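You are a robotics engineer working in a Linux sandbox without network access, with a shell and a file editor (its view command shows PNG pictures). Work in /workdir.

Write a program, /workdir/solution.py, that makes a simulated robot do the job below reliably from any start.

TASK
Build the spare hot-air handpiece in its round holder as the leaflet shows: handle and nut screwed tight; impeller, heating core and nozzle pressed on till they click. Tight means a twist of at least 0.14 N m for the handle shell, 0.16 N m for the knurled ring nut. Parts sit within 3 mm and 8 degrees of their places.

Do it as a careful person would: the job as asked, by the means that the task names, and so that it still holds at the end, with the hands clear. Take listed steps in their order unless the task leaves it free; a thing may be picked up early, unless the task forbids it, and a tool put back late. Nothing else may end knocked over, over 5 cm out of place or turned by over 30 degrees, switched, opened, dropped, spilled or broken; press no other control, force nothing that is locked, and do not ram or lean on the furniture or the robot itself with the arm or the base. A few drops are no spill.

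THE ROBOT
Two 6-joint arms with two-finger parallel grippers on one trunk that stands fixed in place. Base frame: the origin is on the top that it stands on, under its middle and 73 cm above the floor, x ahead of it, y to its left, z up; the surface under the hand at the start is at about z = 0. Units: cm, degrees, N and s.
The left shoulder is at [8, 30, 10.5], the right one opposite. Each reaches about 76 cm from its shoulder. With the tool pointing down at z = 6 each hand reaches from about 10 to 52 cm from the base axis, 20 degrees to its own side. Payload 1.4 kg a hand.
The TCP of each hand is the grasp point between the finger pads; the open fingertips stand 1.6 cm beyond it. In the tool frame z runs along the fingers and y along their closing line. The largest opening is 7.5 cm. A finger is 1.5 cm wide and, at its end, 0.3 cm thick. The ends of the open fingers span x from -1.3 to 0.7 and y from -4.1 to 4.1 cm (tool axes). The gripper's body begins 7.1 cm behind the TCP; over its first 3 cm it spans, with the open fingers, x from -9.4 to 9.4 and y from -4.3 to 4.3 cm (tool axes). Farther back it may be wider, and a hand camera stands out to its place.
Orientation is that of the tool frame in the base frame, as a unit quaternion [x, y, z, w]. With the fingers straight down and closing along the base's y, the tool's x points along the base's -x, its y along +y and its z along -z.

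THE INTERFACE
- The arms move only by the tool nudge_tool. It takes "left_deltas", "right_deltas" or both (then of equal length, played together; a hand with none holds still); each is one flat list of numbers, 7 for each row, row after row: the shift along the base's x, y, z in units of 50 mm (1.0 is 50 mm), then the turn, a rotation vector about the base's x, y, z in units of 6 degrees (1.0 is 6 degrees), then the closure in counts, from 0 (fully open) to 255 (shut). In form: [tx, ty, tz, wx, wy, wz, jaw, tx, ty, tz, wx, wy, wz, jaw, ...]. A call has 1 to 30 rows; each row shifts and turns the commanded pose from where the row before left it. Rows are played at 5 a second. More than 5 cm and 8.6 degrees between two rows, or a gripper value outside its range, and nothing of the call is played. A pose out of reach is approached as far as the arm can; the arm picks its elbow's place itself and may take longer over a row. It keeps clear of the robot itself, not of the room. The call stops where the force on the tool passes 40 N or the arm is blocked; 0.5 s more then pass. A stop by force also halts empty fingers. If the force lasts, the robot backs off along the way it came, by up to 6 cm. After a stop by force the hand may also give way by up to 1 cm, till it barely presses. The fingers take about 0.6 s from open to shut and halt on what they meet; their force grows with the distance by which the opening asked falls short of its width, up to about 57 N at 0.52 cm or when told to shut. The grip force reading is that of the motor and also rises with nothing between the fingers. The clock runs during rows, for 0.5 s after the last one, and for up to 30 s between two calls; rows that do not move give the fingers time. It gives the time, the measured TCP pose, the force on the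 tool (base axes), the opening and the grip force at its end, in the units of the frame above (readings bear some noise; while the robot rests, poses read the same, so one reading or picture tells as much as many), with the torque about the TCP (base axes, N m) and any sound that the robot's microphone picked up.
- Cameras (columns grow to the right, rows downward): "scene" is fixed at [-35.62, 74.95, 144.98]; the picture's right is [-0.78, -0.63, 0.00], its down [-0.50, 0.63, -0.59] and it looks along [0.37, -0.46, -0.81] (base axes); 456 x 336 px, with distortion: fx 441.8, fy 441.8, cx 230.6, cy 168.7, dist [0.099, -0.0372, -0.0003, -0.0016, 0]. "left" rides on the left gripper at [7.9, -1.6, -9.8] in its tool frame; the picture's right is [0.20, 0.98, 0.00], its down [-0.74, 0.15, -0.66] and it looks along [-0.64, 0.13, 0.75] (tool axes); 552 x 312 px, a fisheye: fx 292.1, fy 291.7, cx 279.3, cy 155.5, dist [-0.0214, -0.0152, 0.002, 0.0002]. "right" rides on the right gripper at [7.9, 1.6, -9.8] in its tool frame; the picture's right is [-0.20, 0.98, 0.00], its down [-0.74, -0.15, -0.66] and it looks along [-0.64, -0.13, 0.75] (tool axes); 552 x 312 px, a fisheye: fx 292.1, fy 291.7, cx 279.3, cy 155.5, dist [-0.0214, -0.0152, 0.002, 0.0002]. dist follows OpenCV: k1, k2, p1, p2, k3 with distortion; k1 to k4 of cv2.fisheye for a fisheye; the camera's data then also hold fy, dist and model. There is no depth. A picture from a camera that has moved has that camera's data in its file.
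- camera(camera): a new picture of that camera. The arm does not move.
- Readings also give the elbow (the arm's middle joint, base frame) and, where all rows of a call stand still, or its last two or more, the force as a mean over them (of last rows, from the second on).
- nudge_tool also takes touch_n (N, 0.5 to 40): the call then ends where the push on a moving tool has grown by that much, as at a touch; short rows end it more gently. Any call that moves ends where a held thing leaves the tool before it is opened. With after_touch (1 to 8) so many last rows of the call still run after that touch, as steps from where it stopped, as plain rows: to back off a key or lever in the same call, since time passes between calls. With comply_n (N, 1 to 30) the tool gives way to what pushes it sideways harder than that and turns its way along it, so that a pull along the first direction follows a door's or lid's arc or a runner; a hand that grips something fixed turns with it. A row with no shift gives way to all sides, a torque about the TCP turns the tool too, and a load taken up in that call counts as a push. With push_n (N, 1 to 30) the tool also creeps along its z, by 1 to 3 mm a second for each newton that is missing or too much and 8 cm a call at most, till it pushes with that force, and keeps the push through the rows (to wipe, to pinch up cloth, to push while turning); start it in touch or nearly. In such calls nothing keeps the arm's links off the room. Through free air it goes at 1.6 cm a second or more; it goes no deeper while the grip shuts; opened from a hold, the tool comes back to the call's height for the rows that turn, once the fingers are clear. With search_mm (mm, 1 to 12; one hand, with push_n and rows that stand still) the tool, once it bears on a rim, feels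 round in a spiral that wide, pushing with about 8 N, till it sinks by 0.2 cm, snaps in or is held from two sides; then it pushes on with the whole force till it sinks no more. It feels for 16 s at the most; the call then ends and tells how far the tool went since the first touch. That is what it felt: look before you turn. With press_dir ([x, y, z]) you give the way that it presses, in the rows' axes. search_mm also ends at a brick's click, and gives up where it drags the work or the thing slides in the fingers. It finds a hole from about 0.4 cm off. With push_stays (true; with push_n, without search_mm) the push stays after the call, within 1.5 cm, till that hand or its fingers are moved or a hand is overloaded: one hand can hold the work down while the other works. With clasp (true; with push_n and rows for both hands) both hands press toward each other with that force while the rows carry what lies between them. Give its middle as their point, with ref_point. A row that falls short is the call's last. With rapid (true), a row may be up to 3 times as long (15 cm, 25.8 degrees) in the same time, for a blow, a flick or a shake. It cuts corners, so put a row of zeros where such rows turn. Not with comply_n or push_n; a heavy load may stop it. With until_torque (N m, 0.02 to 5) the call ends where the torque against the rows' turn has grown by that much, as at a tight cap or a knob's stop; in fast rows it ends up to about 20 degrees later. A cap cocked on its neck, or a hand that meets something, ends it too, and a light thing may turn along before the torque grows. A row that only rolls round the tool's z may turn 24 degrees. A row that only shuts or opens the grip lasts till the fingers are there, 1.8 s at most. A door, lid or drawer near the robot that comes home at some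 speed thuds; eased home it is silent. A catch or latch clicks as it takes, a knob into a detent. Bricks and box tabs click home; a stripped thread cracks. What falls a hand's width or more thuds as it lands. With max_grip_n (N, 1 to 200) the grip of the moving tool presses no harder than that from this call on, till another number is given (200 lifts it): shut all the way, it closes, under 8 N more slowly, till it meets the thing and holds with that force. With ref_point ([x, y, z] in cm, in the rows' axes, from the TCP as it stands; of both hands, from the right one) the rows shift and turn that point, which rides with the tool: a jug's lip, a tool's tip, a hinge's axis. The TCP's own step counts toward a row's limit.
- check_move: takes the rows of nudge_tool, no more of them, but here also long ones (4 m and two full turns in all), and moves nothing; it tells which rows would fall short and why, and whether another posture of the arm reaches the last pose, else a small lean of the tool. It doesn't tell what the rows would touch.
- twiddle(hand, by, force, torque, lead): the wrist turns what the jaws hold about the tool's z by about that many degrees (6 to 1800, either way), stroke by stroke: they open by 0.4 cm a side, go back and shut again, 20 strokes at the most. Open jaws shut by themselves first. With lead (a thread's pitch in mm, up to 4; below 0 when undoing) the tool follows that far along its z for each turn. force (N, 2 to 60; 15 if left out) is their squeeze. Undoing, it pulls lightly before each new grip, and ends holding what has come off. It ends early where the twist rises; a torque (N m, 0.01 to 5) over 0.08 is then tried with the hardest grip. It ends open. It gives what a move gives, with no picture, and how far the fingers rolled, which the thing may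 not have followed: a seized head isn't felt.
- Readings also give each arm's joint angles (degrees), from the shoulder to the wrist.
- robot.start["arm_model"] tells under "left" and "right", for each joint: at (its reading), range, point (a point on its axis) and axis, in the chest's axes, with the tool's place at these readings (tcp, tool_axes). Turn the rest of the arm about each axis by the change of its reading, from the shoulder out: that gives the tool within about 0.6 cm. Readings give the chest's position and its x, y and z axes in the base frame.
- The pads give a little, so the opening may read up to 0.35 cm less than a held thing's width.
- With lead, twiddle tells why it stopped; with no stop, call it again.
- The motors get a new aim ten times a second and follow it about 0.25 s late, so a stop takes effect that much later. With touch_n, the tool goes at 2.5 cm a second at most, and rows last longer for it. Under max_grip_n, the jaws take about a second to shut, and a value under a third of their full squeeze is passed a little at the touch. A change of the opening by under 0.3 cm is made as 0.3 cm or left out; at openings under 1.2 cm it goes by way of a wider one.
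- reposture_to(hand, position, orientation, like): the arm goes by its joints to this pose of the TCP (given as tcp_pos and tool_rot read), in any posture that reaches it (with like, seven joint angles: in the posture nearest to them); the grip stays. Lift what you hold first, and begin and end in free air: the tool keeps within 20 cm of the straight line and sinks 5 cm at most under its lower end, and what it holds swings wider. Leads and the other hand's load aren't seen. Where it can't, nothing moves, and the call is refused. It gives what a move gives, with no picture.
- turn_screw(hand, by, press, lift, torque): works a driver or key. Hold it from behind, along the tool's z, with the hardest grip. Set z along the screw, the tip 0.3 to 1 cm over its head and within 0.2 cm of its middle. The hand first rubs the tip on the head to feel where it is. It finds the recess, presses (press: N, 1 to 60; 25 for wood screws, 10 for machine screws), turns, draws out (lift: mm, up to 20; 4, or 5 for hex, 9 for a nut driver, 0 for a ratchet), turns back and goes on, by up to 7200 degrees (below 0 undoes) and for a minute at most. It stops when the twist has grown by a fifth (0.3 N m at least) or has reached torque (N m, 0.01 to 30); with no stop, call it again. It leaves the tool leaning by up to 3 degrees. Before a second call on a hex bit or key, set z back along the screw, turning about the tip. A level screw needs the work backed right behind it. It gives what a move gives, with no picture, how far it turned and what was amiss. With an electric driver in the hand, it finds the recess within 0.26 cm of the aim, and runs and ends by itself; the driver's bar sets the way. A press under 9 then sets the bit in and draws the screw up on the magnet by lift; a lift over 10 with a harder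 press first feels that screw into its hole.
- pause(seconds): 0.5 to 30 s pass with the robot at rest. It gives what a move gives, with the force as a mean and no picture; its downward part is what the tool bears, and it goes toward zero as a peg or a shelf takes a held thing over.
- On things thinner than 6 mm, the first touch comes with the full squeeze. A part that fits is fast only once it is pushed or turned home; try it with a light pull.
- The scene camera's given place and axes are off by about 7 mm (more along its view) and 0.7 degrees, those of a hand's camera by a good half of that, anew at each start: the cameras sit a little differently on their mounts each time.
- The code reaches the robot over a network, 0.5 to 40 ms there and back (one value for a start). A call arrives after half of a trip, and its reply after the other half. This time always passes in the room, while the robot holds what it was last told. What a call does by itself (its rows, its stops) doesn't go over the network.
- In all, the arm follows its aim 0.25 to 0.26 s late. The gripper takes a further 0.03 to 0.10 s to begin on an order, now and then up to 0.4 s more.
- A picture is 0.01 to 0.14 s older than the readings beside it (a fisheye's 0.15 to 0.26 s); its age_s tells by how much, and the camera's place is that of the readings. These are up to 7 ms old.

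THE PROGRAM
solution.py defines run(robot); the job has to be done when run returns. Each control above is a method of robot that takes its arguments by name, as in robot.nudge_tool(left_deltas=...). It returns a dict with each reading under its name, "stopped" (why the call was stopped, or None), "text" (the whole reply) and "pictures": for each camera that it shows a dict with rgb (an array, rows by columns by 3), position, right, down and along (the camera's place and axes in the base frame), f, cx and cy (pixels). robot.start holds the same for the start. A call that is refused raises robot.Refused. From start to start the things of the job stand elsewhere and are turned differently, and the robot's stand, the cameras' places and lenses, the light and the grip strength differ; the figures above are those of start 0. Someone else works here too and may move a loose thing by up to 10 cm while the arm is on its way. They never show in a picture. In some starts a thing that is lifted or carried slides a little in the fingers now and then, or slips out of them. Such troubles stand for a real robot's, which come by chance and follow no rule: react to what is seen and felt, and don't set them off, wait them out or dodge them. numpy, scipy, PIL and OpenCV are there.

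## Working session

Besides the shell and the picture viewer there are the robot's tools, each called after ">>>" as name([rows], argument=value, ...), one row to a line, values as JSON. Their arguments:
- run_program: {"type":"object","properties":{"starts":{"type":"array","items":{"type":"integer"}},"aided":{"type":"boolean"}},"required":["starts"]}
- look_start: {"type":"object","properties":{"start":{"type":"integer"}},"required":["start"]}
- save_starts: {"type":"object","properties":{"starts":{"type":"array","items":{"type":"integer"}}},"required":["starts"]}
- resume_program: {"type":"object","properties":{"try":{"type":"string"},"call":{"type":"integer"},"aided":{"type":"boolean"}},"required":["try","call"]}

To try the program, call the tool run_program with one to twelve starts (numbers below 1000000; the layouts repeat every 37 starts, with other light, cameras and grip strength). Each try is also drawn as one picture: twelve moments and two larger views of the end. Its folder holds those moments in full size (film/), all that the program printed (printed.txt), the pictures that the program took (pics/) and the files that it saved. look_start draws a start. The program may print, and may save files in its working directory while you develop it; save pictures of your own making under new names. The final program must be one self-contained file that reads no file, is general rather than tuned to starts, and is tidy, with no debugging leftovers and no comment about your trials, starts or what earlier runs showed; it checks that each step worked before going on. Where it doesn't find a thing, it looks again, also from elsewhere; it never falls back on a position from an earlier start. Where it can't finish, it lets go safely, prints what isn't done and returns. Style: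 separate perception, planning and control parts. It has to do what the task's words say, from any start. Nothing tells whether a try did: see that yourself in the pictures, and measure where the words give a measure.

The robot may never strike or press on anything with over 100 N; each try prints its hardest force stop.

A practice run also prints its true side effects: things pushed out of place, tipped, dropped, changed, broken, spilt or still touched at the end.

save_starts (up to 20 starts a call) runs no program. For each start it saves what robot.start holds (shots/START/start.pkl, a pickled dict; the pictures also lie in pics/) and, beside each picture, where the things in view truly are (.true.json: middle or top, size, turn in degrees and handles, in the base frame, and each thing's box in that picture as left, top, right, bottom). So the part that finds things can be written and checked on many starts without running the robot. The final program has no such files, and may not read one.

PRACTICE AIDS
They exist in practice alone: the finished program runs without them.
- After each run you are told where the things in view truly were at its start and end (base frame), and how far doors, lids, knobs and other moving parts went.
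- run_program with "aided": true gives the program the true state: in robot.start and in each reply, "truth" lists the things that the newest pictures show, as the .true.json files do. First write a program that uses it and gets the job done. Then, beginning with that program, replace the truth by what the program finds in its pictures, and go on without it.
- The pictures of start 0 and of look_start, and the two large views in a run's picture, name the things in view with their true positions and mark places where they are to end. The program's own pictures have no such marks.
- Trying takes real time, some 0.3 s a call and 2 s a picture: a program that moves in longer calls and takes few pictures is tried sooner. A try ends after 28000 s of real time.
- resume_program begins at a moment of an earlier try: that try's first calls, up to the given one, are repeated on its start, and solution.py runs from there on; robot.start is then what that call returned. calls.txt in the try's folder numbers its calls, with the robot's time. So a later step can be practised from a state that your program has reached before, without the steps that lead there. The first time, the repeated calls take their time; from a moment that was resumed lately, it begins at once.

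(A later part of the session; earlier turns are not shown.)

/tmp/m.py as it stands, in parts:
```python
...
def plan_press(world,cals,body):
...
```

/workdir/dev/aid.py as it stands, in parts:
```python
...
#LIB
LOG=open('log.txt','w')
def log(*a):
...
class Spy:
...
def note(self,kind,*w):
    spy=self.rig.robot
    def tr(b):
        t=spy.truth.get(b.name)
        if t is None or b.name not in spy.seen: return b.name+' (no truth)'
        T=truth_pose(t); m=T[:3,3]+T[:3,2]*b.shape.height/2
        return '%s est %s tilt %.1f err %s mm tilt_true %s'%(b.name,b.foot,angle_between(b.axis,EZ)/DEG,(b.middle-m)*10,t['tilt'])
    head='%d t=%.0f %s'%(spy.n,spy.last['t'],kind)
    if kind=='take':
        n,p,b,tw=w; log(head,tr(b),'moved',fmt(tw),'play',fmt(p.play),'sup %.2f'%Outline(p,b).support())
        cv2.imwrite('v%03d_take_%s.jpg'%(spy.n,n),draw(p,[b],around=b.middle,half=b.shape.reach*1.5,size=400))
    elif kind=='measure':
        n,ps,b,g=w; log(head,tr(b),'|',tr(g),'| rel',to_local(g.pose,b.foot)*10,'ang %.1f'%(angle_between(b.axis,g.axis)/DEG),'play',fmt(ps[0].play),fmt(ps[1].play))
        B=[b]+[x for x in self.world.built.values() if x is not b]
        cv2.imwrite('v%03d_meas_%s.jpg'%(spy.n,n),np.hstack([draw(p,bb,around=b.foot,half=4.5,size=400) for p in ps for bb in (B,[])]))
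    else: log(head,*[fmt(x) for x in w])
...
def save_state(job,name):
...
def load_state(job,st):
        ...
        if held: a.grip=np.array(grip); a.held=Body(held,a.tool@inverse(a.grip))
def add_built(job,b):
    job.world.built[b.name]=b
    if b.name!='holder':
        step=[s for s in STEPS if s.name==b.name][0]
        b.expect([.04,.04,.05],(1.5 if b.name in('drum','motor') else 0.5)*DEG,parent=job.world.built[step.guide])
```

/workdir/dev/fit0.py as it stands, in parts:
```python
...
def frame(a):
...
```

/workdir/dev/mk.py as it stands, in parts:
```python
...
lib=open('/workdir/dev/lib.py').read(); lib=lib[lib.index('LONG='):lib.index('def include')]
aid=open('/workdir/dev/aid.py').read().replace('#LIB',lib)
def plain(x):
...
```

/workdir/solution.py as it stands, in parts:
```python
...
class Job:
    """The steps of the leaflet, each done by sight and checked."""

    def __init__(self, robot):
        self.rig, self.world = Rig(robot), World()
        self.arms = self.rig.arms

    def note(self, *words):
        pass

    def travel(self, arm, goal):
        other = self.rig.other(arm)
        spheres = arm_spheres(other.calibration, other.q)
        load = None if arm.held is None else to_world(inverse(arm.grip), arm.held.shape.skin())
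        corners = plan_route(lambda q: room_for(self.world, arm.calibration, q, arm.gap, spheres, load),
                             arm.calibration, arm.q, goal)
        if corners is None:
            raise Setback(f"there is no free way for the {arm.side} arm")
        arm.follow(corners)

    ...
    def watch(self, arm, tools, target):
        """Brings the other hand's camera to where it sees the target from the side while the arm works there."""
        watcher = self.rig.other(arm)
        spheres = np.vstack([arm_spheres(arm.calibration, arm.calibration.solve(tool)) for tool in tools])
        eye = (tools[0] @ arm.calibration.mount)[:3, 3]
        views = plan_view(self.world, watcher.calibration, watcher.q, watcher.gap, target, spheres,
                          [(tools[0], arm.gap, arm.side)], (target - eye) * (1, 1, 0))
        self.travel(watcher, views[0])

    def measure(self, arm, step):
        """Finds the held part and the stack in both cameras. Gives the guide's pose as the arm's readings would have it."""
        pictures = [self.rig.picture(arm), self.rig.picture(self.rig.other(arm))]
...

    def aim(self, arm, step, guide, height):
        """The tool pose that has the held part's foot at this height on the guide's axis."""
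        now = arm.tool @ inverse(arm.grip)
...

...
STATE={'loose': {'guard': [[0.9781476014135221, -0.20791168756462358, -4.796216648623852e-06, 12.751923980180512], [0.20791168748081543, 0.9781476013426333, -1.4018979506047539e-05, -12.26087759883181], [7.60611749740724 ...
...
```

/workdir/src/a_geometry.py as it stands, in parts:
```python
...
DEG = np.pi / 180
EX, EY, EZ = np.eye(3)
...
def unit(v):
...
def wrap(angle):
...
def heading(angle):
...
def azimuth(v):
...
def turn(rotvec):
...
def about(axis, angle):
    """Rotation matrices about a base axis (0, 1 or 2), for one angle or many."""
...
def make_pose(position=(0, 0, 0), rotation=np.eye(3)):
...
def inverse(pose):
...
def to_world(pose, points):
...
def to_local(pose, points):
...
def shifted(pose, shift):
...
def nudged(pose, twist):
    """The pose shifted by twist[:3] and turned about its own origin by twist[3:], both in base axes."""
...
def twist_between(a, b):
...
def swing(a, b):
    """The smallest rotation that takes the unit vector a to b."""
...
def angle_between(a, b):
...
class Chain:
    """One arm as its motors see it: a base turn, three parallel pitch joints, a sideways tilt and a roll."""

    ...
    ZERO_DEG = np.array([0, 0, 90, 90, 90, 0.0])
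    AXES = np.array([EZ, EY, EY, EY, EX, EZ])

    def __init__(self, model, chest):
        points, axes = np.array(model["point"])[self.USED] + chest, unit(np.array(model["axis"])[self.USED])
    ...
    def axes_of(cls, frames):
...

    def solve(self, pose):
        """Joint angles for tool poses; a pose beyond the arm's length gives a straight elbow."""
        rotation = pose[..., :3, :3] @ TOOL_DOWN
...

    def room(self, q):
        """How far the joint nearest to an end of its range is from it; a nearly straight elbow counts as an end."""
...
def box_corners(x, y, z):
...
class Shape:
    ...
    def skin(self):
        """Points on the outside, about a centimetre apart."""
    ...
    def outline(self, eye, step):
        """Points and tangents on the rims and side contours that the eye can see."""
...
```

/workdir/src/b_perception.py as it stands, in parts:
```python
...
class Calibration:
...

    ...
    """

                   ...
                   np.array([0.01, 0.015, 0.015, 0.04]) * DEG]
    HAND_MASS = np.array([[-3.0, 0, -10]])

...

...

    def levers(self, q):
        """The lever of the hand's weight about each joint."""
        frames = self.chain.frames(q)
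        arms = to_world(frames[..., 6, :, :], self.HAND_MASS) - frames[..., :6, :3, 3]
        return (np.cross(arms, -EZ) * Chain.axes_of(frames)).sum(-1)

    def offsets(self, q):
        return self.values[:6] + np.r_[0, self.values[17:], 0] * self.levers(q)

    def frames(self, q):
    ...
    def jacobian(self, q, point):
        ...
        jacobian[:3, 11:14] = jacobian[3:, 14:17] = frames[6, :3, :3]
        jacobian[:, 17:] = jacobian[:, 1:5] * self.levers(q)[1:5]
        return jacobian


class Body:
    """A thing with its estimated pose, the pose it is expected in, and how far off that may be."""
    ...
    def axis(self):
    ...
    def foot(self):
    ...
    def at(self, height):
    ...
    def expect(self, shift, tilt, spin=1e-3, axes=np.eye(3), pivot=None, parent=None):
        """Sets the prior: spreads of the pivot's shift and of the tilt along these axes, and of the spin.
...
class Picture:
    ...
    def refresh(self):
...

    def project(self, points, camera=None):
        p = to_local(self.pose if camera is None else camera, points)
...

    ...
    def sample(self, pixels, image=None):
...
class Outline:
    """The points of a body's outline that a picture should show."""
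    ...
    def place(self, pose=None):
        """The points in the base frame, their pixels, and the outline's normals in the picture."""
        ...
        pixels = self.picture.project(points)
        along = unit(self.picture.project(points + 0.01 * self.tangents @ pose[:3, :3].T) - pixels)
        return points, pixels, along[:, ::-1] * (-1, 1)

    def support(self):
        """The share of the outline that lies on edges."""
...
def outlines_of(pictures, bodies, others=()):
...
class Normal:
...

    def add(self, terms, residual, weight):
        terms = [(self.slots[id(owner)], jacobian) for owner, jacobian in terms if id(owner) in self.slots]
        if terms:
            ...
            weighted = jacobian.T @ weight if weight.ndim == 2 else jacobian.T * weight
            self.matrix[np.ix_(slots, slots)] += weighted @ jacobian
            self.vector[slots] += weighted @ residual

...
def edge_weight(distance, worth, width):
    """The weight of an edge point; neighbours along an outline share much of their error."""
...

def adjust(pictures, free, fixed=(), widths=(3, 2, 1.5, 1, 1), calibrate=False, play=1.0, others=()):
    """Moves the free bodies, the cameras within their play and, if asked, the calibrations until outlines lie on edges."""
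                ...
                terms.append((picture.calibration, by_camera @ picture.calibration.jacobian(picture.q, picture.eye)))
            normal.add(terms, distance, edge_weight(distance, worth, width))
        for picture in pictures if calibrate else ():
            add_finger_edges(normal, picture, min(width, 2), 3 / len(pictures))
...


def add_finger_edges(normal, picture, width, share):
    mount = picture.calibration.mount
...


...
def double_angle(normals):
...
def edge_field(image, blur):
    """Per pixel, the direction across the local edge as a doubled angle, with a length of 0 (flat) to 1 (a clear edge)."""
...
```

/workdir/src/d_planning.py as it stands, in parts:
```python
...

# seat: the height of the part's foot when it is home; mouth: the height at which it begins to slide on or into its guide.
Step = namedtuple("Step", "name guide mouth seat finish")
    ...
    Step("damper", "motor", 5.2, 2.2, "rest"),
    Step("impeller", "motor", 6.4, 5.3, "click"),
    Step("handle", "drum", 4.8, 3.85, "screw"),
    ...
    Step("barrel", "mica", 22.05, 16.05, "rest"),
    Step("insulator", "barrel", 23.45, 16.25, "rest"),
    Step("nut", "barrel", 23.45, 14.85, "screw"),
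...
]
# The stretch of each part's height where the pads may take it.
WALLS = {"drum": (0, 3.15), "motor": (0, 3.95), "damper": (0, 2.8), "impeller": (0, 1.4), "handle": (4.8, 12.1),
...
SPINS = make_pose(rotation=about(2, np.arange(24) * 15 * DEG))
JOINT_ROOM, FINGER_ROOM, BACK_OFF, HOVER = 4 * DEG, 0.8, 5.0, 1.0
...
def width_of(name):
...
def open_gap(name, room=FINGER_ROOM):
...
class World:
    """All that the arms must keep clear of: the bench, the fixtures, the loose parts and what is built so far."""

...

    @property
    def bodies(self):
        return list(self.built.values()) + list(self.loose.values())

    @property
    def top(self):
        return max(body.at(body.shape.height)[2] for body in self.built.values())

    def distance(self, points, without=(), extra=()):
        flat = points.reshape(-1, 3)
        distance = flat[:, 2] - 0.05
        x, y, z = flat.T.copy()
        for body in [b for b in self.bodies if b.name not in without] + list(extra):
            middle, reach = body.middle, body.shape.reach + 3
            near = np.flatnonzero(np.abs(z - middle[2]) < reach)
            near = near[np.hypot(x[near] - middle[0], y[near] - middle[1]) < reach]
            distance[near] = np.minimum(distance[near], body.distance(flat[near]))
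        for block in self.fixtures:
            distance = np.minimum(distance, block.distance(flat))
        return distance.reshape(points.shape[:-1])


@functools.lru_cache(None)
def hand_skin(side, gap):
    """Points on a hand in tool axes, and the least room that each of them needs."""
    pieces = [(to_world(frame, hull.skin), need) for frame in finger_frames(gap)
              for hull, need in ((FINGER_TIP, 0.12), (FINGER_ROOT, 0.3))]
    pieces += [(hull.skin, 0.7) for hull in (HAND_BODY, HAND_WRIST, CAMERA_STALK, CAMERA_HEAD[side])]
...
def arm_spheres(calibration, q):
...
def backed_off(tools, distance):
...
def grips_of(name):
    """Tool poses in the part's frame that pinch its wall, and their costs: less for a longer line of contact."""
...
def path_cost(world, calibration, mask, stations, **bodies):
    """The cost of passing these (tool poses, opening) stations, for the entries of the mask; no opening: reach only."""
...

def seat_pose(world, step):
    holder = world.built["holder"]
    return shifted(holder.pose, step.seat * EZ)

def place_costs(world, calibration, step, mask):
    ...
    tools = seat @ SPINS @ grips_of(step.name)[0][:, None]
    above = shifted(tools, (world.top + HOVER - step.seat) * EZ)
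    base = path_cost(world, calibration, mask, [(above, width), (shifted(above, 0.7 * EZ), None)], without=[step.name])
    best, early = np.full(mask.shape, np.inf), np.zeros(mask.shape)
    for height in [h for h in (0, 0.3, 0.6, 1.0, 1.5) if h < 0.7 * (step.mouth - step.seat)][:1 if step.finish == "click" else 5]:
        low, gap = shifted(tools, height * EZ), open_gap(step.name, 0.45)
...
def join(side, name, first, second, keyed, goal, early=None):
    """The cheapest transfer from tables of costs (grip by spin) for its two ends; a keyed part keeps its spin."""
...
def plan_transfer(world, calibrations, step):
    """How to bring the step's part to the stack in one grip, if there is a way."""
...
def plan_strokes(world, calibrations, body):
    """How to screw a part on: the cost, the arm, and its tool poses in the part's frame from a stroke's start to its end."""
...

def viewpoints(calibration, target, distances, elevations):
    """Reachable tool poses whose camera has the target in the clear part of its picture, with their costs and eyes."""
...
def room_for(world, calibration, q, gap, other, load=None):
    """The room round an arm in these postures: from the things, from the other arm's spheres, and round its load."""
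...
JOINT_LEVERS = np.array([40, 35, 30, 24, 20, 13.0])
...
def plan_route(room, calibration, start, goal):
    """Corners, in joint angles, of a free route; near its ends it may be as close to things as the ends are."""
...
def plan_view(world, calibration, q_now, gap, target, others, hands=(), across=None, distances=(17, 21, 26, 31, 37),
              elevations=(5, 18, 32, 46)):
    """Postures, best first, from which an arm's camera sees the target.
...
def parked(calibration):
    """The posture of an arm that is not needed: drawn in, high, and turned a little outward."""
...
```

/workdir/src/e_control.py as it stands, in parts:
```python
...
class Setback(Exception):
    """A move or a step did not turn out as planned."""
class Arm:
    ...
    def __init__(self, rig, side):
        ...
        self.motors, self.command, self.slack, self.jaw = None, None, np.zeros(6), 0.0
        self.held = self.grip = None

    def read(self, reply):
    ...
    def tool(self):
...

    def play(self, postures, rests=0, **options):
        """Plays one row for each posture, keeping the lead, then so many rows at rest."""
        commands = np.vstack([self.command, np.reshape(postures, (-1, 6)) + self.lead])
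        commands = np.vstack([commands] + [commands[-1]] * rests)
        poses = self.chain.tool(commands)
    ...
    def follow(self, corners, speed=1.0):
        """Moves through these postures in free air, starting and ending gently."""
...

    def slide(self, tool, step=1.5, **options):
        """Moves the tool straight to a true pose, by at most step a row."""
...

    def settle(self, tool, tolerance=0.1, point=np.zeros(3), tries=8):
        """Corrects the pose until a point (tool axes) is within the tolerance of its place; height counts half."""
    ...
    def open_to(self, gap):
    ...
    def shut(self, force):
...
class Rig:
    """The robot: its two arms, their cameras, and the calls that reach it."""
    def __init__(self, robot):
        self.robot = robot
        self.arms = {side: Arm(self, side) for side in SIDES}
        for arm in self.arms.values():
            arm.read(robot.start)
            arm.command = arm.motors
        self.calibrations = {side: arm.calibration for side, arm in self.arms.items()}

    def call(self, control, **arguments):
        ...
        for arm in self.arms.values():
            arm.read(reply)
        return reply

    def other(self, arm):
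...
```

```bash
cd /workdir; python3 - <<'E'
import re
def sub(f,old,new,cnt=1):
    s=open(f).read(); assert old in s,(f,old); open(f,'w').write(s.replace(old,new,cnt))
A,B,D,E_='src/a_geometry.py','src/b_perception.py','src/d_planning.py','src/e_control.py'
sub(A,'''    AXES = np.array([EZ, EY, EY, EY, EX, EZ])
''','''    AXES = np.array([EZ, EY, EY, EY, EX, EZ])
    STIFFNESS = np.array([8000, 8000, 8000, 1000, 1000, 1000.0])  # N cm per radian that the command is ahead
''')
sub(A,'''    def solve(self, pose):
        """Joint angles for tool poses;''','''    def levers(self, q, point):
        """The lever about each joint of a downward force at a point (tool axes)."""
        frames = self.frames(q)
        arms = to_world(frames[..., 6, :, :], np.atleast_2d(point)) - frames[..., :6, :3, 3]
        return (np.cross(arms, -EZ) * self.axes_of(frames)).sum(-1)

    def softness(self, q, point):
        """How far below a point (tool axes) the command has to be for each newton that it presses down with."""
        return (self.levers(q, point) ** 2 / self.STIFFNESS).sum(-1)

    def solve(self, pose):
        """Joint angles for tool poses;''')
sub(B,'''    def levers(self, q):
        """The lever of the hand's weight about each joint."""
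        frames = self.chain.frames(q)
        arms = to_world(frames[..., 6, :, :], self.HAND_MASS) - frames[..., :6, :3, 3]
        return (np.cross(arms, -EZ) * Chain.axes_of(frames)).sum(-1)

''','')
sub(B,'* self.levers(q)\n','* self.chain.levers(q, self.HAND_MASS)\n')
sub(B,'self.levers(q)[1:5]','self.chain.levers(q, self.HAND_MASS)[1:5]')
sub(B,'HAND_MASS = np.array([[-3.0, 0, -10]])','HAND_MASS = np.array([-3.0, 0, -10])')
sub(B,'''    def project(self, points, camera=None):''','''    @functools.cached_property
    def edges(self):
        return edge_field(self.smooth, 1.2)

    def project(self, points, camera=None):''')
sub(B,'''        along = unit(self.picture.project(points + 0.01 * self.tangents @ pose[:3, :3].T) - pixels)
        return points, pixels, along[:, ::-1] * (-1, 1)
''','''        along = unit(self.picture.project(to_world(pose, self.points + 0.01 * self.tangents)) - pixels)
        return points, pixels, along[..., ::-1] * (-1, 1)

    def fit(self, poses=None, shifts=0.0):
        """How well the outline lies on edges, summed over its points, for many poses or many shifts in the picture."""
        _, pixels, normals = self.place(poses)
        return (self.picture.sample(pixels + shifts, self.picture.edges) * double_angle(normals)).sum((1, 2))
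''')
sub(B,'''    def add(self, terms, residual, weight):
''','''    def add(self, terms, residual, weight, doubt=None):
        """Adds equations; doubt is how the residuals may all be off together, by one unknown of unit spread."""
''')
sub(B,'''            self.matrix[np.ix_(slots, slots)] += weighted @ jacobian''','''            if doubt is not None:
                weighted = weighted - np.outer(weighted @ doubt, weight * doubt) / (1 + weight @ doubt ** 2)
            self.matrix[np.ix_(slots, slots)] += weighted @ jacobian''')
sub(B,'''normal.add(terms, distance, edge_weight(distance, worth, width))
        for picture''','''normal.add(terms, distance, edge_weight(distance, worth, width), SIZE_DOUBT * slope @ (body.middle - picture.eye))
        for picture''')
sub(B,'''def adjust(pictures''','''SIZE_DOUBT = 0.015


def adjust(pictures''')
sub(B,'''def add_finger_edges(''','''def register(picture, bodies, others=(), reach=7):
    """Turns the camera, by up to so many pixels, to where the bodies' outlines lie best on edges."""
    shifts = box_corners(*[np.arange(-reach, reach + 0.5, 0.7)] * 2, [0])[:, :2]
    outlines = outlines_of([picture], bodies, others)
    if outlines:
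        fit = sum(outline.fit(shifts=shifts[:, None]) for outline in outlines) / sum(outline.count for outline in outlines)
        across, down = shifts[(fit - 0.06 * (shifts ** 2).sum(1) / reach ** 2).argmax()] / picture.focal
        picture.play = picture.play + np.r_[0, 0, 0, picture.pose[:3, :3] @ (down, -across, 0)]
        picture.refresh()


def best_pose(pictures, body, poses, penalty=0.0, others=()):
    """Moves the body to the one of these poses in which its outline lies best on edges."""
    outlines = outlines_of(pictures, [body], others)
    if outlines:
        fit = np.mean([outline.fit(poses) / outline.count for outline in outlines], 0)
        body.pose = poses[(fit - penalty).argmax()]


def find_in_hand(pictures, part, tool, others):
    """Finds a held part where it may have slid or turned between the pads."""
    for reach, stride in ((1.2, 0.2), (0.2, 0.05)):
        pivot = part.at(to_local(part.pose, to_world(tool, 0.8 * EZ))[0, 2])
        lever = np.linalg.norm(pivot - part.middle) + part.shape.reach
        along, across, swung = box_corners(*[np.arange(-r, r + stride / 2, stride)
                                             for r in (reach, min(reach, 0.6), stride * round(reach * lever / stride / 3))]).T
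        moves = make_pose(pivot + along[:, None] * part.axis + across[:, None] * np.cross(tool[:3, 1], part.axis),
                          turn(swung[:, None] / lever * tool[:3, 1])) @ make_pose(-pivot)
        best_pose(pictures, part, moves @ part.pose, 0.05 * np.sqrt(along ** 2 + across ** 2 + (swung / 2) ** 2), others)


def add_finger_edges(''')

s=open(D).read()
a=s.index('# seat: the height'); b=s.index('# The stretch')
s=s[:a]+'''# Heights of a part's foot: at its mouth it begins to slide on or into its guide, at its rest it stops by itself,
# and at its seat it is home.
Step = namedtuple("Step", "name guide mouth rest seat finish")
STEPS = [
    Step("drum", "holder", 2.8, 0.8, 0.8, None),
    Step("motor", "drum", 2.3, 1.2, 1.2, None),
    Step("damper", "motor", 5.2, 2.2, 2.2, None),
    Step("impeller", "motor", 6.4, 5.42, 5.3, "click"),
    Step("handle", "drum", 4.8, 4.35, 3.85, "screw"),
    Step("sleeve", "handle", 16.05, 8.42, 8.42, None),
    Step("trim", "handle", 16.05, 13.42, 13.42, None),
    Step("core", "handle", 16.95, 16.2, 16.05, "click"),
    Step("mica", "core", 22.45, 17.05, 17.05, None),
    Step("barrel", "mica", 22.05, 16.05, 16.05, None),
    Step("insulator", "barrel", 23.45, 16.25, 16.25, None),
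    Step("nut", "barrel", 23.45, 15.45, 14.85, "screw"),
    Step("guard", "barrel", 23.45, 17.55, 17.55, None),
    Step("nozzle", "barrel", 23.45, 22.4, 22.25, "click"),
]
'''+s[b:]
open(D,'w').write(s)
sub(D,'''    def distance(self, points, without=(), extra=()):''','''    def build(self, step, height):
        """Notes that the step's part is on the stack with its foot at this height."""
        guide = self.built[step.guide]
        body = Body(step.name, make_pose(np.r_[guide.foot[:2], height], self.built["holder"].pose[:3, :3]))
        self.built[step.name] = body.expect([0.03, 0.03, 0.04], 0.25 * DEG, 2 * DEG if step.name == "drum" else 1e-3, parent=guide)
        return body

    def distance(self, points, without=(), extra=()):''')
sub(D,'''def seat_pose(world, step):
    holder = world.built["holder"]
    return shifted(holder.pose, step.seat * EZ)''','''def rest_pose(world, step):
    return shifted(world.built["holder"].pose, step.rest * EZ)''')
s=open(D).read()
s=s.replace('seat_pose(','rest_pose(').replace('(world.top + HOVER - step.seat)','(world.top + HOVER - step.rest)')
s=s.replace('if h < 0.7 * (step.mouth - step.seat)][:1 if step.finish == "click" else 5]:','if h < 0.7 * (step.mouth - step.rest)]:')
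s=s.replace('seat, width = rest_pose(world, step), width_of(step.name)\n    tools = seat @ SPINS','width = width_of(step.name)\n    tools = rest_pose(world, step) @ SPINS')
s=s.replace('''def viewpoints(''','''def plan_press(world, calibrations, body):
    """How to press a part home with a stiff arm: the cost, the arm, and its tool pose in the part's frame."""
    grips, grip_costs = grips_of(body.name)
    tools, gap, plans = body.pose @ SPINS @ grips[:, None], open_gap(body.name, 0.55), []
    for side, calibration in calibrations.items():
        stations = [(shifted(tools, -0.2 * EZ), gap), (backed_off(tools, 2), gap), (backed_off(tools, 3.5), gap)]
        costs = path_cost(world, calibration, tools[..., 2, 2] < -0.2, stations, without=[body.name], extra=[body])
        chain, q = calibration.chain, calibration.solve(tools)
        bent = q + 28 * chain.levers(q, EZ) / chain.STIFFNESS
        total = np.where(chain.room(bent) > DEG, costs + grip_costs[:, None] + 25 * chain.softness(q, EZ), np.inf)
        grip, spin = np.unravel_index(total.argmin(), total.shape)
        plans.append((total[grip, spin], side, SPINS[spin] @ grips[grip]))
    return min(plans, key=lambda plan: plan[0])


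def viewpoints(''')
open(D,'w').write(s)

sub(E_,'''    def play(self, postures, rests=0, **options):
        """Plays one row for each posture, keeping the lead, then so many rows at rest."""
        commands = np.vstack([self.command, np.reshape(postures, (-1, 6)) + self.lead])
''','''    @property
    def load(self):
        """The pose of the held part."""
        return self.tool @ inverse(self.grip)

    @property
    def push(self):
        """The force with which the fingertips press down, counted from the last tare."""
        return (self.lead - self.free_lead) @ self.chain.levers(self.motors, EZ) / self.chain.softness(self.motors, EZ)

    def tare(self):
        self.free_lead = self.lead

    def lead_for(self, push):
        """The further lead that makes the fingertips press straight down with this force."""
        return push * self.chain.levers(self.motors, EZ) / self.chain.STIFFNESS

    def relax(self):
        """Takes off whatever push has built up since the last tare."""
        count = int(np.linalg.norm((self.lead - self.free_lead) * JOINT_LEVERS) / 1.5) + 1
        self.play([self.motors] * count, rests=1, lead=self.free_lead)

    def play(self, postures, rests=0, lead=None, **options):
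        """Plays one row for each posture, then so many rows at rest. The lead stays, or changes evenly to a new one."""
        leads = np.linspace(self.lead, self.lead if lead is None else lead, len(postures) + 1)[1:]
        commands = np.vstack([self.command, np.reshape(postures, (-1, 6)) + leads])
''')
sub(E_,'self.held = self.grip = None','self.held = self.grip = self.free_lead = None')
sub(E_,'arm.command = arm.motors\n','arm.command = arm.motors\n            arm.tare()\n')
s=open(E_).read()
a=s.index('    def slide(self'); b=s.index('    def settle(self')
s=s[:a]+'''    def trace(self, tools, **options):
        """Moves the tool through these true poses, one a row."""
        postures = self.calibration.solve(np.array(tools)) - self.calibration.solve(self.tool) + self.motors
        if self.chain.room(postures).min() < min(0.5 * DEG, self.chain.room(self.motors) - 0.5 * DEG):
            raise Setback(f"a pose is out of the {self.side} arm's reach")
        return self.play(postures, **options)

    def slide(self, tool, step=1.5, **options):
        """Moves the tool straight to a true pose, by at most step a row."""
        start = self.tool
        twist = twist_between(start, tool)
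        count = int(max(np.linalg.norm(twist[:3]) / step, np.linalg.norm(twist[3:]) / (5 * DEG))) + 1
        return self.trace([nudged(start, twist * (i + 1) / count) for i in range(count)], **options)

    def circle(self, centre, angle, **options):
        """Takes the tool round an upright axis."""
        angles = np.linspace(0, angle, int(abs(angle) / (7 * DEG)) + 2)[1:]
        return self.trace(make_pose(centre, about(2, angles)) @ make_pose(-centre) @ self.tool, **options)

'''+s[b:]
s=s.replace('''        self.robot = robot
''','''        self.robot, self.sounds = robot, []
''').replace('''            arm.read(reply)
        return reply''','''            arm.read(reply)
        self.sounds += [line for line in reply["text"].splitlines() if line.startswith("heard")]
        return reply''')
open(E_,'w').write(s)
E
cat > src/f_job.py <<'E'


GRIP_FORCE = {"drum": 25, "motor": 25, "damper": 15, "impeller": 25, "handle": 40, "sleeve": 15, "trim": 20, "core": 30,
              "mica": 15, "barrel": 25, "insulator": 15, "nut": 25, "guard": 20, "nozzle": 30}
# The pads slip at about 0.4 N m under the screwing grip, which makes it a torque limiter.
SCREWING_GRIP, TIGHT_TORQUE, PRESSING_GRIP, HARDEST_PRESS = 25, 0.28, 50, 32
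# Where to try next, relative to the place seen, when a part lands on a rim.
PECKS = np.vstack([np.zeros((2, 3)), 0.1 * heading(np.arange(6) * 2.1 + np.arange(6) // 3), 0.2 * heading(np.arange(8) * 2.36)])


class Job:
    """The steps of the leaflet, each done by sight and checked."""

    def __init__(self, robot):
        self.rig, self.world = Rig(robot), World()
        self.arms = self.rig.arms

    def note(self, *words):
        pass

    def travel(self, arm, goals):
        """Takes the arm to the first of these postures to which there is a free route."""
        other = self.rig.other(arm)
        spheres = arm_spheres(other.calibration, other.q)
        load = None if arm.held is None else to_world(inverse(arm.grip), arm.held.shape.skin())
        for goal in np.atleast_2d(goals)[:4]:
            corners = plan_route(lambda q: room_for(self.world, arm.calibration, q, arm.gap, spheres, load),
                                 arm.calibration, arm.q, goal)
            if corners is not None:
                return arm.follow(corners)
        raise Setback(f"there is no free way for the {arm.side} arm")

    def park(self, arm):
        goal = parked(arm.calibration)
        if np.abs(arm.q - goal).max() > 3 * DEG:
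            self.travel(arm, goal)

    def approach(self, arm, body, grip, gap, distance=BACK_OFF):
        """Brings the open hand to stand off from a grip, and takes a picture from there."""
        self.park(self.rig.other(arm))
        self.travel(arm, arm.calibration.solve(backed_off(body.pose @ grip, distance)))
        arm.open_to(gap)
        return self.rig.picture(arm)

    def close_in(self, arm, tool):
        """Slides the open fingers round a part."""
        arm.slide(backed_off(tool, 1.8), touch_n=10)
        arm.settle(backed_off(tool, 1.6), 0.15)
        arm.tare()
        arm.slide(backed_off(tool, 0.3), 0.5, touch_n=10)
        arm.settle(tool, 0.06)

    def pinch(self, arm, name, force):
        arm.shut(force)
        if not -0.45 < arm.gap - width_of(name) < 0.2:
            raise Setback(f"the fingers did not close on the {name}")

    def take(self, arm, body, grip):
        picture = self.approach(arm, body, grip, open_gap(body.name))
        before = body.pose
        body.expect([0.3, 0.3, 0.03], [0.3 * DEG, 0.3 * DEG, 5 * DEG], 5 * DEG if body.name == "drum" else 1e-3)
        adjust([picture], [body], [b for b in self.world.bodies if b is not body], play=1.5)
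        self.note("take", body.name, picture, body, twist_between(before, body.pose))
        seen = arm.tool @ inverse(picture.tool) @ body.pose
        self.close_in(arm, seen @ grip)
        self.pinch(arm, body.name, GRIP_FORCE[body.name])
        in_hand = inverse(arm.tool) @ seen
        in_hand[:3, :3] = swing(in_hand[:3, 2], unit(in_hand[:3, 2] * (1, 0, 1))) @ in_hand[:3, :3]
        in_hand[1, 3] = 0
        arm.held, arm.grip = self.world.loose.pop(body.name), inverse(in_hand)
        self.note("gripped", arm.gap, width_of(body.name), twist_between(seen @ grip, arm.tool))
        arm.slide(shifted(arm.tool, 3.5 * EZ), 1.0)

    def watch(self, arm, tools, target):
        """Brings the other hand's camera to where it sees the target from the side while the arm works there."""
        watcher = self.rig.other(arm)
        spheres = np.vstack([arm_spheres(arm.calibration, arm.calibration.solve(tool)) for tool in tools])
        eye = (tools[0] @ arm.calibration.mount)[:3, 3]
        self.travel(watcher, plan_view(self.world, watcher.calibration, watcher.q, watcher.gap, target, spheres,
                                       [(tools[0], arm.gap, arm.side)], (target - eye) * (1, 1, 0)))

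    def measure(self, arm, step):
        """Finds the held part and the stack in both cameras. Gives the guide's pose as the arm's readings would have it."""
        pictures = [self.rig.picture(arm), self.rig.picture(self.rig.other(arm))]
        own, part, (holder, *stack) = pictures[0], arm.held, self.world.built.values()
        part.pose = own.tool @ inverse(arm.grip)
        for picture in pictures:
            register(picture, [holder] + stack, [part])
        part.pose = own.tool @ inverse(arm.grip)
        find_in_hand(pictures, part, own.tool, stack)
        part.expect([0.15, 0.03, 0.15], [0.7 * DEG, 3 * DEG, 0.7 * DEG], 2 * DEG if part.name == "drum" else 1e-3,
                    own.tool[:3, :3], own.tool[:3, 3], own)
        adjust(pictures, [part] + stack, [holder] + list(self.world.loose.values()), (2, 1.5, 1, 1), play=2)
        arm.grip = inverse(part.pose) @ own.tool
        self.note("measure", part.name, pictures, part, self.world.built[step.guide])
        return arm.tool @ inverse(own.tool) @ self.world.built[step.guide].pose

    def aim(self, arm, step, guide, height):
        """The tool pose that has the held part's foot at this height on the guide's axis."""
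        now = arm.load
        rotation = guide[:3, :3] if step.name == "drum" else swing(now[:3, 2], guide[:3, 2]) @ now[:3, :3]
        return make_pose(guide[:3, 3] + guide[:3, 2] * (height - guide[2, 3]) / guide[2, 2], rotation) @ arm.grip

    def hover(self, arm, step, guide, height, tolerance):
        arm.settle(self.aim(arm, step, guide, height), tolerance, inverse(arm.grip)[:3, 3])

    def bring(self, arm, step, plan):
        """Carries the held part over the stack, and lines it up just above its mouth."""
        above = self.world.top + HOVER
        tools = [shifted(plan.goal, (h - step.rest) * EZ) @ arm.grip for h in (step.mouth + 0.4, above, step.rest)]
        self.travel(arm, arm.calibration.solve(tools[1]))
        self.watch(arm, tools + [backed_off(tools[2], BACK_OFF)], self.world.built["holder"].at(step.mouth + 0.2))
        guide = self.measure(arm, step)
        self.hover(arm, step, guide, above - 0.2, 0.1)
        arm.slide(self.aim(arm, step, guide, step.mouth + 0.6), 0.6, touch_n=8)
        self.hover(arm, step, guide, step.mouth + 0.4, 0.06)

    def descend(self, arm, step, guide, goal):
        """Lowers the held part along the guide until it is at the goal or meets resistance."""
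        arm.tare()
        for _ in range(30):
            height = arm.load[2, 3]
            entering = height > step.mouth - 0.5
            if height < goal + 0.05 or arm.push > (1.5 if height < step.rest + 0.2 else 2.5 if entering else 5):
                break
            stride = 0.5 if entering or arm.push > 1.5 else 1.5
            if arm.slide(self.aim(arm, step, guide, max(height - stride, goal - 0.15)), 0.5, rests=1)["stopped"]:
                break
            self.note("   down", arm.load[2, 3], to_local(guide, arm.load[:3, 3])[:2] * 10, arm.push, arm.force)
        arm.relax()

    def lower(self, arm, step, early):
        """Slides the held part home; where it lands on an edge, lifts it, looks again and tries a little to the side."""
        height = step.mouth
        for peck in PECKS:
            guide = shifted(self.measure(arm, step), peck)
            self.hover(arm, step, guide, height + 0.25, 0.04)
            self.descend(arm, step, guide, step.rest + (early or -0.3))
            height = arm.load[2, 3]
            if height < step.rest + early + 0.25:
                return
            self.hover(arm, step, guide, height + 0.4, 0.1)
        raise Setback(f"the {step.name} does not slide home")

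    def let_go(self, arm, name, distance=BACK_OFF):
        arm.open_to(open_gap(name, 0.45))
        arm.held = None
        arm.slide(backed_off(arm.tool, distance), 1.0)

    def height_on_stack(self, arm, step):
        """How high the step's part sits, as the cameras see it against the rest of the stack."""
        pictures = [self.rig.picture(self.rig.other(arm)), self.rig.picture(arm)]
        part = self.world.built[step.name]
        holder, *rest = [body for body in self.world.built.values() if body is not part]
        for picture in pictures:
            register(picture, [holder] + rest, [part])
        rises = np.arange(step.seat - 0.3, step.mouth + 0.3, 0.05) - part.foot[2]
        best_pose(pictures, part, shifted(part.pose, rises[:, None] * part.axis), 0.04 * np.minimum(np.abs(rises), 1), rest)
        part.expect([0.04, 0.04, 0.3], 1 * DEG, 3 * DEG if part.name == "drum" else 1e-3, parent=part.parent)
        adjust(pictures, rest + [part], [holder], (2, 1.5, 1), play=2)
        self.note("measure", step.name + "_done", pictures, part, part.parent)
        return part.foot[2]

    def regrip(self, arm, body, grip, distance):
        """Puts the open fingers round a part on the stack. Gives its pose as the arm's readings would have it."""
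        picture = self.approach(arm, body, grip, open_gap(body.name, 0.55), distance)
        holder, *stack = self.world.built.values()
        register(picture, [holder] + stack)
        adjust([picture], stack, [holder], (2, 1.5, 1), play=2)
        self.note("take", body.name, picture, body, np.zeros(6))
        seen = arm.tool @ inverse(picture.tool) @ make_pose(body.foot, swing(body.axis, EZ) @ body.pose[:3, :3])
        self.close_in(arm, seen @ grip)
        return seen

    def press(self, step):
        """Presses a part straight down, harder and harder, until it clicks."""
        body = self.world.built[step.name]
        cost, side, grip = plan_press(self.world, self.rig.calibrations, body)
        self.note("PRESS", cost, side, (body.pose @ grip)[:3, 2])
        if not np.isfinite(cost):
            raise Setback(f"no hand can press the {step.name}")
        arm = self.arms[side]
        self.regrip(arm, body, grip, 3.5)
        self.pinch(arm, step.name, PRESSING_GRIP)
        arm.tare()
        start, self.rig.sounds = arm.tool, []
        for _ in range(HARDEST_PRESS // 3):
            sunk = start[2, 3] - arm.tool[2, 3]
            drift = arm.calibration.solve(shifted(start, -sunk * EZ)) - arm.calibration.solve(arm.tool)
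            reply = arm.play([arm.motors + 0.7 * drift] * 2, rests=2, lead=arm.lead + arm.lead_for(3))
            self.note("   press", twist_between(start, arm.tool), arm.push, arm.force)
            if self.rig.sounds or reply["stopped"] or sunk > 1.5:
                break
        arm.relax()
        clicked = any("snap" in sound or "click" in sound for sound in self.rig.sounds)
        self.let_go(arm, step.name, 3.5)
        if not clicked:
            raise Setback(f"the {step.name} did not click")
        return arm

    def screw(self, step):
        """Turns a part clockwise, stroke by stroke, until the pads slip on it."""
        body = self.world.built[step.name]
        cost, side, grips = plan_strokes(self.world, self.rig.calibrations, body)
        self.note("STROKES", cost, side, len(grips), (body.pose @ grips[0])[:3, 2])
        if not np.isfinite(cost):
            raise Setback(f"no hand can turn the {step.name}")
        arm, span, tight = self.arms[side], (len(grips) - 1) * 15 * DEG, 0
        seen = self.regrip(arm, body, grips[0], BACK_OFF)
        for stroke in range(int(5 * 2 * np.pi / span)):
            self.pinch(arm, step.name, SCREWING_GRIP)
            arm.tare()
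            arm.circle(seen[:3, 3], -span / (1 + tight), rests=3, lead=arm.lead + arm.lead_for(2))
            self.note("   stroke", stroke, arm.torque, arm.force, arm.gap, arm.tool[2, 3])
            tight = (tight + 1) * (arm.torque[2] > TIGHT_TORQUE)
            arm.relax()
            if tight == 2:
                return self.let_go(arm, step.name) or arm
            arm.open_to(open_gap(step.name, 0.55))
            start = shifted(seen, -min(0.2 * (stroke + 1) * span / (2 * np.pi), 0.3) * EZ) @ grips[0]
            arm.circle(seen[:3, 3], wrap(azimuth(start[:3, 1]) - azimuth(arm.tool[:3, 1])))
            arm.settle(start, 0.1)
        raise Setback(f"the {step.name} does not come tight")

    def put_on(self, step):
        plan = plan_transfer(self.world, self.rig.calibrations, step)
        self.note("PLAN", step.name, plan.cost, plan.side, plan.early, plan.grip[:3, 3], plan.grip[:3, 2])
        arm = self.arms[plan.side]
        self.take(arm, self.world.loose[step.name], plan.grip)
        self.bring(arm, step, plan)
        self.lower(arm, step, plan.early)
        self.world.build(step, step.rest)
        self.let_go(arm, step.name)
        return arm

    def do(self, step):
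        arm = self.put_on(step)
        self.note("HEIGHT", self.height_on_stack(arm, step), step.rest)
        self.world.build(step, step.rest)
        if step.finish:
            arm = self.press(step) if step.finish == "click" else self.screw(step)
            self.world.build(step, step.seat)
            self.watch(arm, [arm.tool], self.world.built[step.name].foot)
            self.note("HEIGHT", self.height_on_stack(arm, step), step.seat)
            self.world.build(step, step.seat)
E
python3 - <<'E'
s=open('/workdir/dev/aid.py').read()
a=s.index('def add_built(')
s=s[:a]+'''def add_built(job,b):
    if b.name=='holder': job.world.built[b.name]=b; return
    step=[s for s in STEPS if s.name==b.name][0]
    job.world.build(step,step.seat if abs(b.foot[2]-step.seat)<=abs(b.foot[2]-step.rest)+.1 else step.rest)
def truths(job,names):
    t=job.rig.robot.truth
    return ' | '.join('%s %s foot %.2f tilt %s yaw %s'%(n,t[n]['centre'],t[n]['centre'][2]-t[n]['size'][2]/2,t[n]['tilt'],t[n]['yaw']) for n in names)
'''
s=s.replace("head='%d t=%.0f %s'%(spy.n,spy.last['t'],kind)","head='%d t=%.0f w=%.0f %s'%(spy.n,spy.last['t'],time.time()-T0,kind)").replace("LOG=open","T0=time.time()\nLOG=open")
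s=s.replace("'| rel',to_local(g.pose,b.foot)*10,","'| rel',to_local(g.pose,b.foot)*10,'sup',np.array([[o.support() if o.count else -1 for x in (b,g) for o in [Outline(p,x,[b]+list(self.world.built.values()))]] for p in ps]).ravel(),")
s=s.replace("return '%s est %s tilt %.1f err %s mm tilt_true %s'%(b.name,b.foot,angle_between(b.axis,EZ)/DEG,(b.middle-m)*10,t['tilt'])","return '%s z %.2f tilt %.1f/%s err %s'%(b.name,b.foot[2],angle_between(b.axis,EZ)/DEG,t['tilt'],((b.middle-m)*10).round(1))")
open('/workdir/dev/aid.py','w').write(s)
E
cat > dev/m2.py <<'E'

def run(robot):
    job=Job(Spy(robot)); load_state(job,STATE)
    for step in STEPS[10:]:
        job.do(step); log('TRUTH',truths(job,[step.name])); save_state(job,step.name)
    for a in job.arms.values(): job.park(a)
E
python3 dev/mk.py dev/m2.py runs/017_start1/state_barrel.pkl
```

```text
(no output)
```

>>> resume_program(try="017_start1", call=801, aided=true)

```text
start 1: the program crashed; ended at 1671 s after 666 calls; force stops 0; side effects: hg nozzle is still touched; picture: runs/020_start1/film.png
truly, at the start (base frame, cm): blower drum middle [22.8, -4.5, 2.0], turned -167.0 degrees; blower motor middle [20.3, 18.9, 2.6], turned 133.0 degrees; yellow damper ring middle [35.9, 35.8, 1.4], turned -161.0 degrees; blue grip sleeve middle [39.1, 26.5, 2.5], turned 19.0 degrees; red trim ring middle [46.1, 10.6, 0.6], turned -169.0 degrees; mica sleeve middle [28.7, 11.5, 2.5], turned 84.0 degrees; steel barrel middle [34.4, -15.0, 3.7], turned -25.0 degrees; orange insulating ring middle [34.9, -7.2, 0.4], turned -152.0 degrees; perforated heat guard middle [12.8, -12.2, 1.6], turned 102.0 degrees; white impeller middle [40.9, -7.0, 0.7], turned -80.0 degrees; handle shell middle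 [20.6, 8.2, 2.3], turned -29.0 degrees; ceramic heating core middle [40.9, 13.0, 0.9], turned 89.0 degrees; knurled ring nut middle [42.1, -16.1, 1.4], turned 54.0 degrees; brass nozzle middle [20.9, -18.0, 1.1], turned 23.0 degrees; scrap tray middle [26.5, -36.5, 0.9], turned -90.0 degrees; leaflet middle [49.4, -47.0, 13.3], turned -90.0 degrees
truly, at the end (base frame, cm): blower drum middle [32.0, 4.0, 2.8], turned -91.0 degrees; blue grip sleeve middle [33.1, 3.9, 10.9], turned -15.0 degrees; red trim ring middle [33.1, 3.9, 14.0], turned 179.0 degrees; steel barrel middle [33.1, 4.0, 19.7], turned -28.0 degrees; perforated heat guard middle [33.1, 4.0, 19.3], turned 130.0 degrees; handle shell middle [33.1, 4.0, 10.4], turned 46.0 degrees; knurled ring nut middle [33.1, 4.0, 16.3], turned 58.0 degrees; brass nozzle middle [33.0, 3.9, 25.6], turned -129.0 degrees; leaflet middle [61.1, 2.4, 13.3], turned -87.0 degrees
Traceback (most recent call last):
  File "solution.py", line 1670, in run
    job.do(step); log('TRUTH',truths(job,[step.name])); save_state(job,step.name)
    ~~~~~~^^^^^^
  File "solution.py", line 1564, in do
    arm = self.put_on(step)
  File "solution.py", line 1558, in put_on
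    self.lower(arm, step, plan.early)
    ~~~~~~~~~~^^^^^^^^^^^^^^^^^^^^^^^
  File "solution.py", line 1470, in lower
    raise Setback(f"the {step.name} does not slide home")
<run_path>.Setback: the nozzle does not slide home
```

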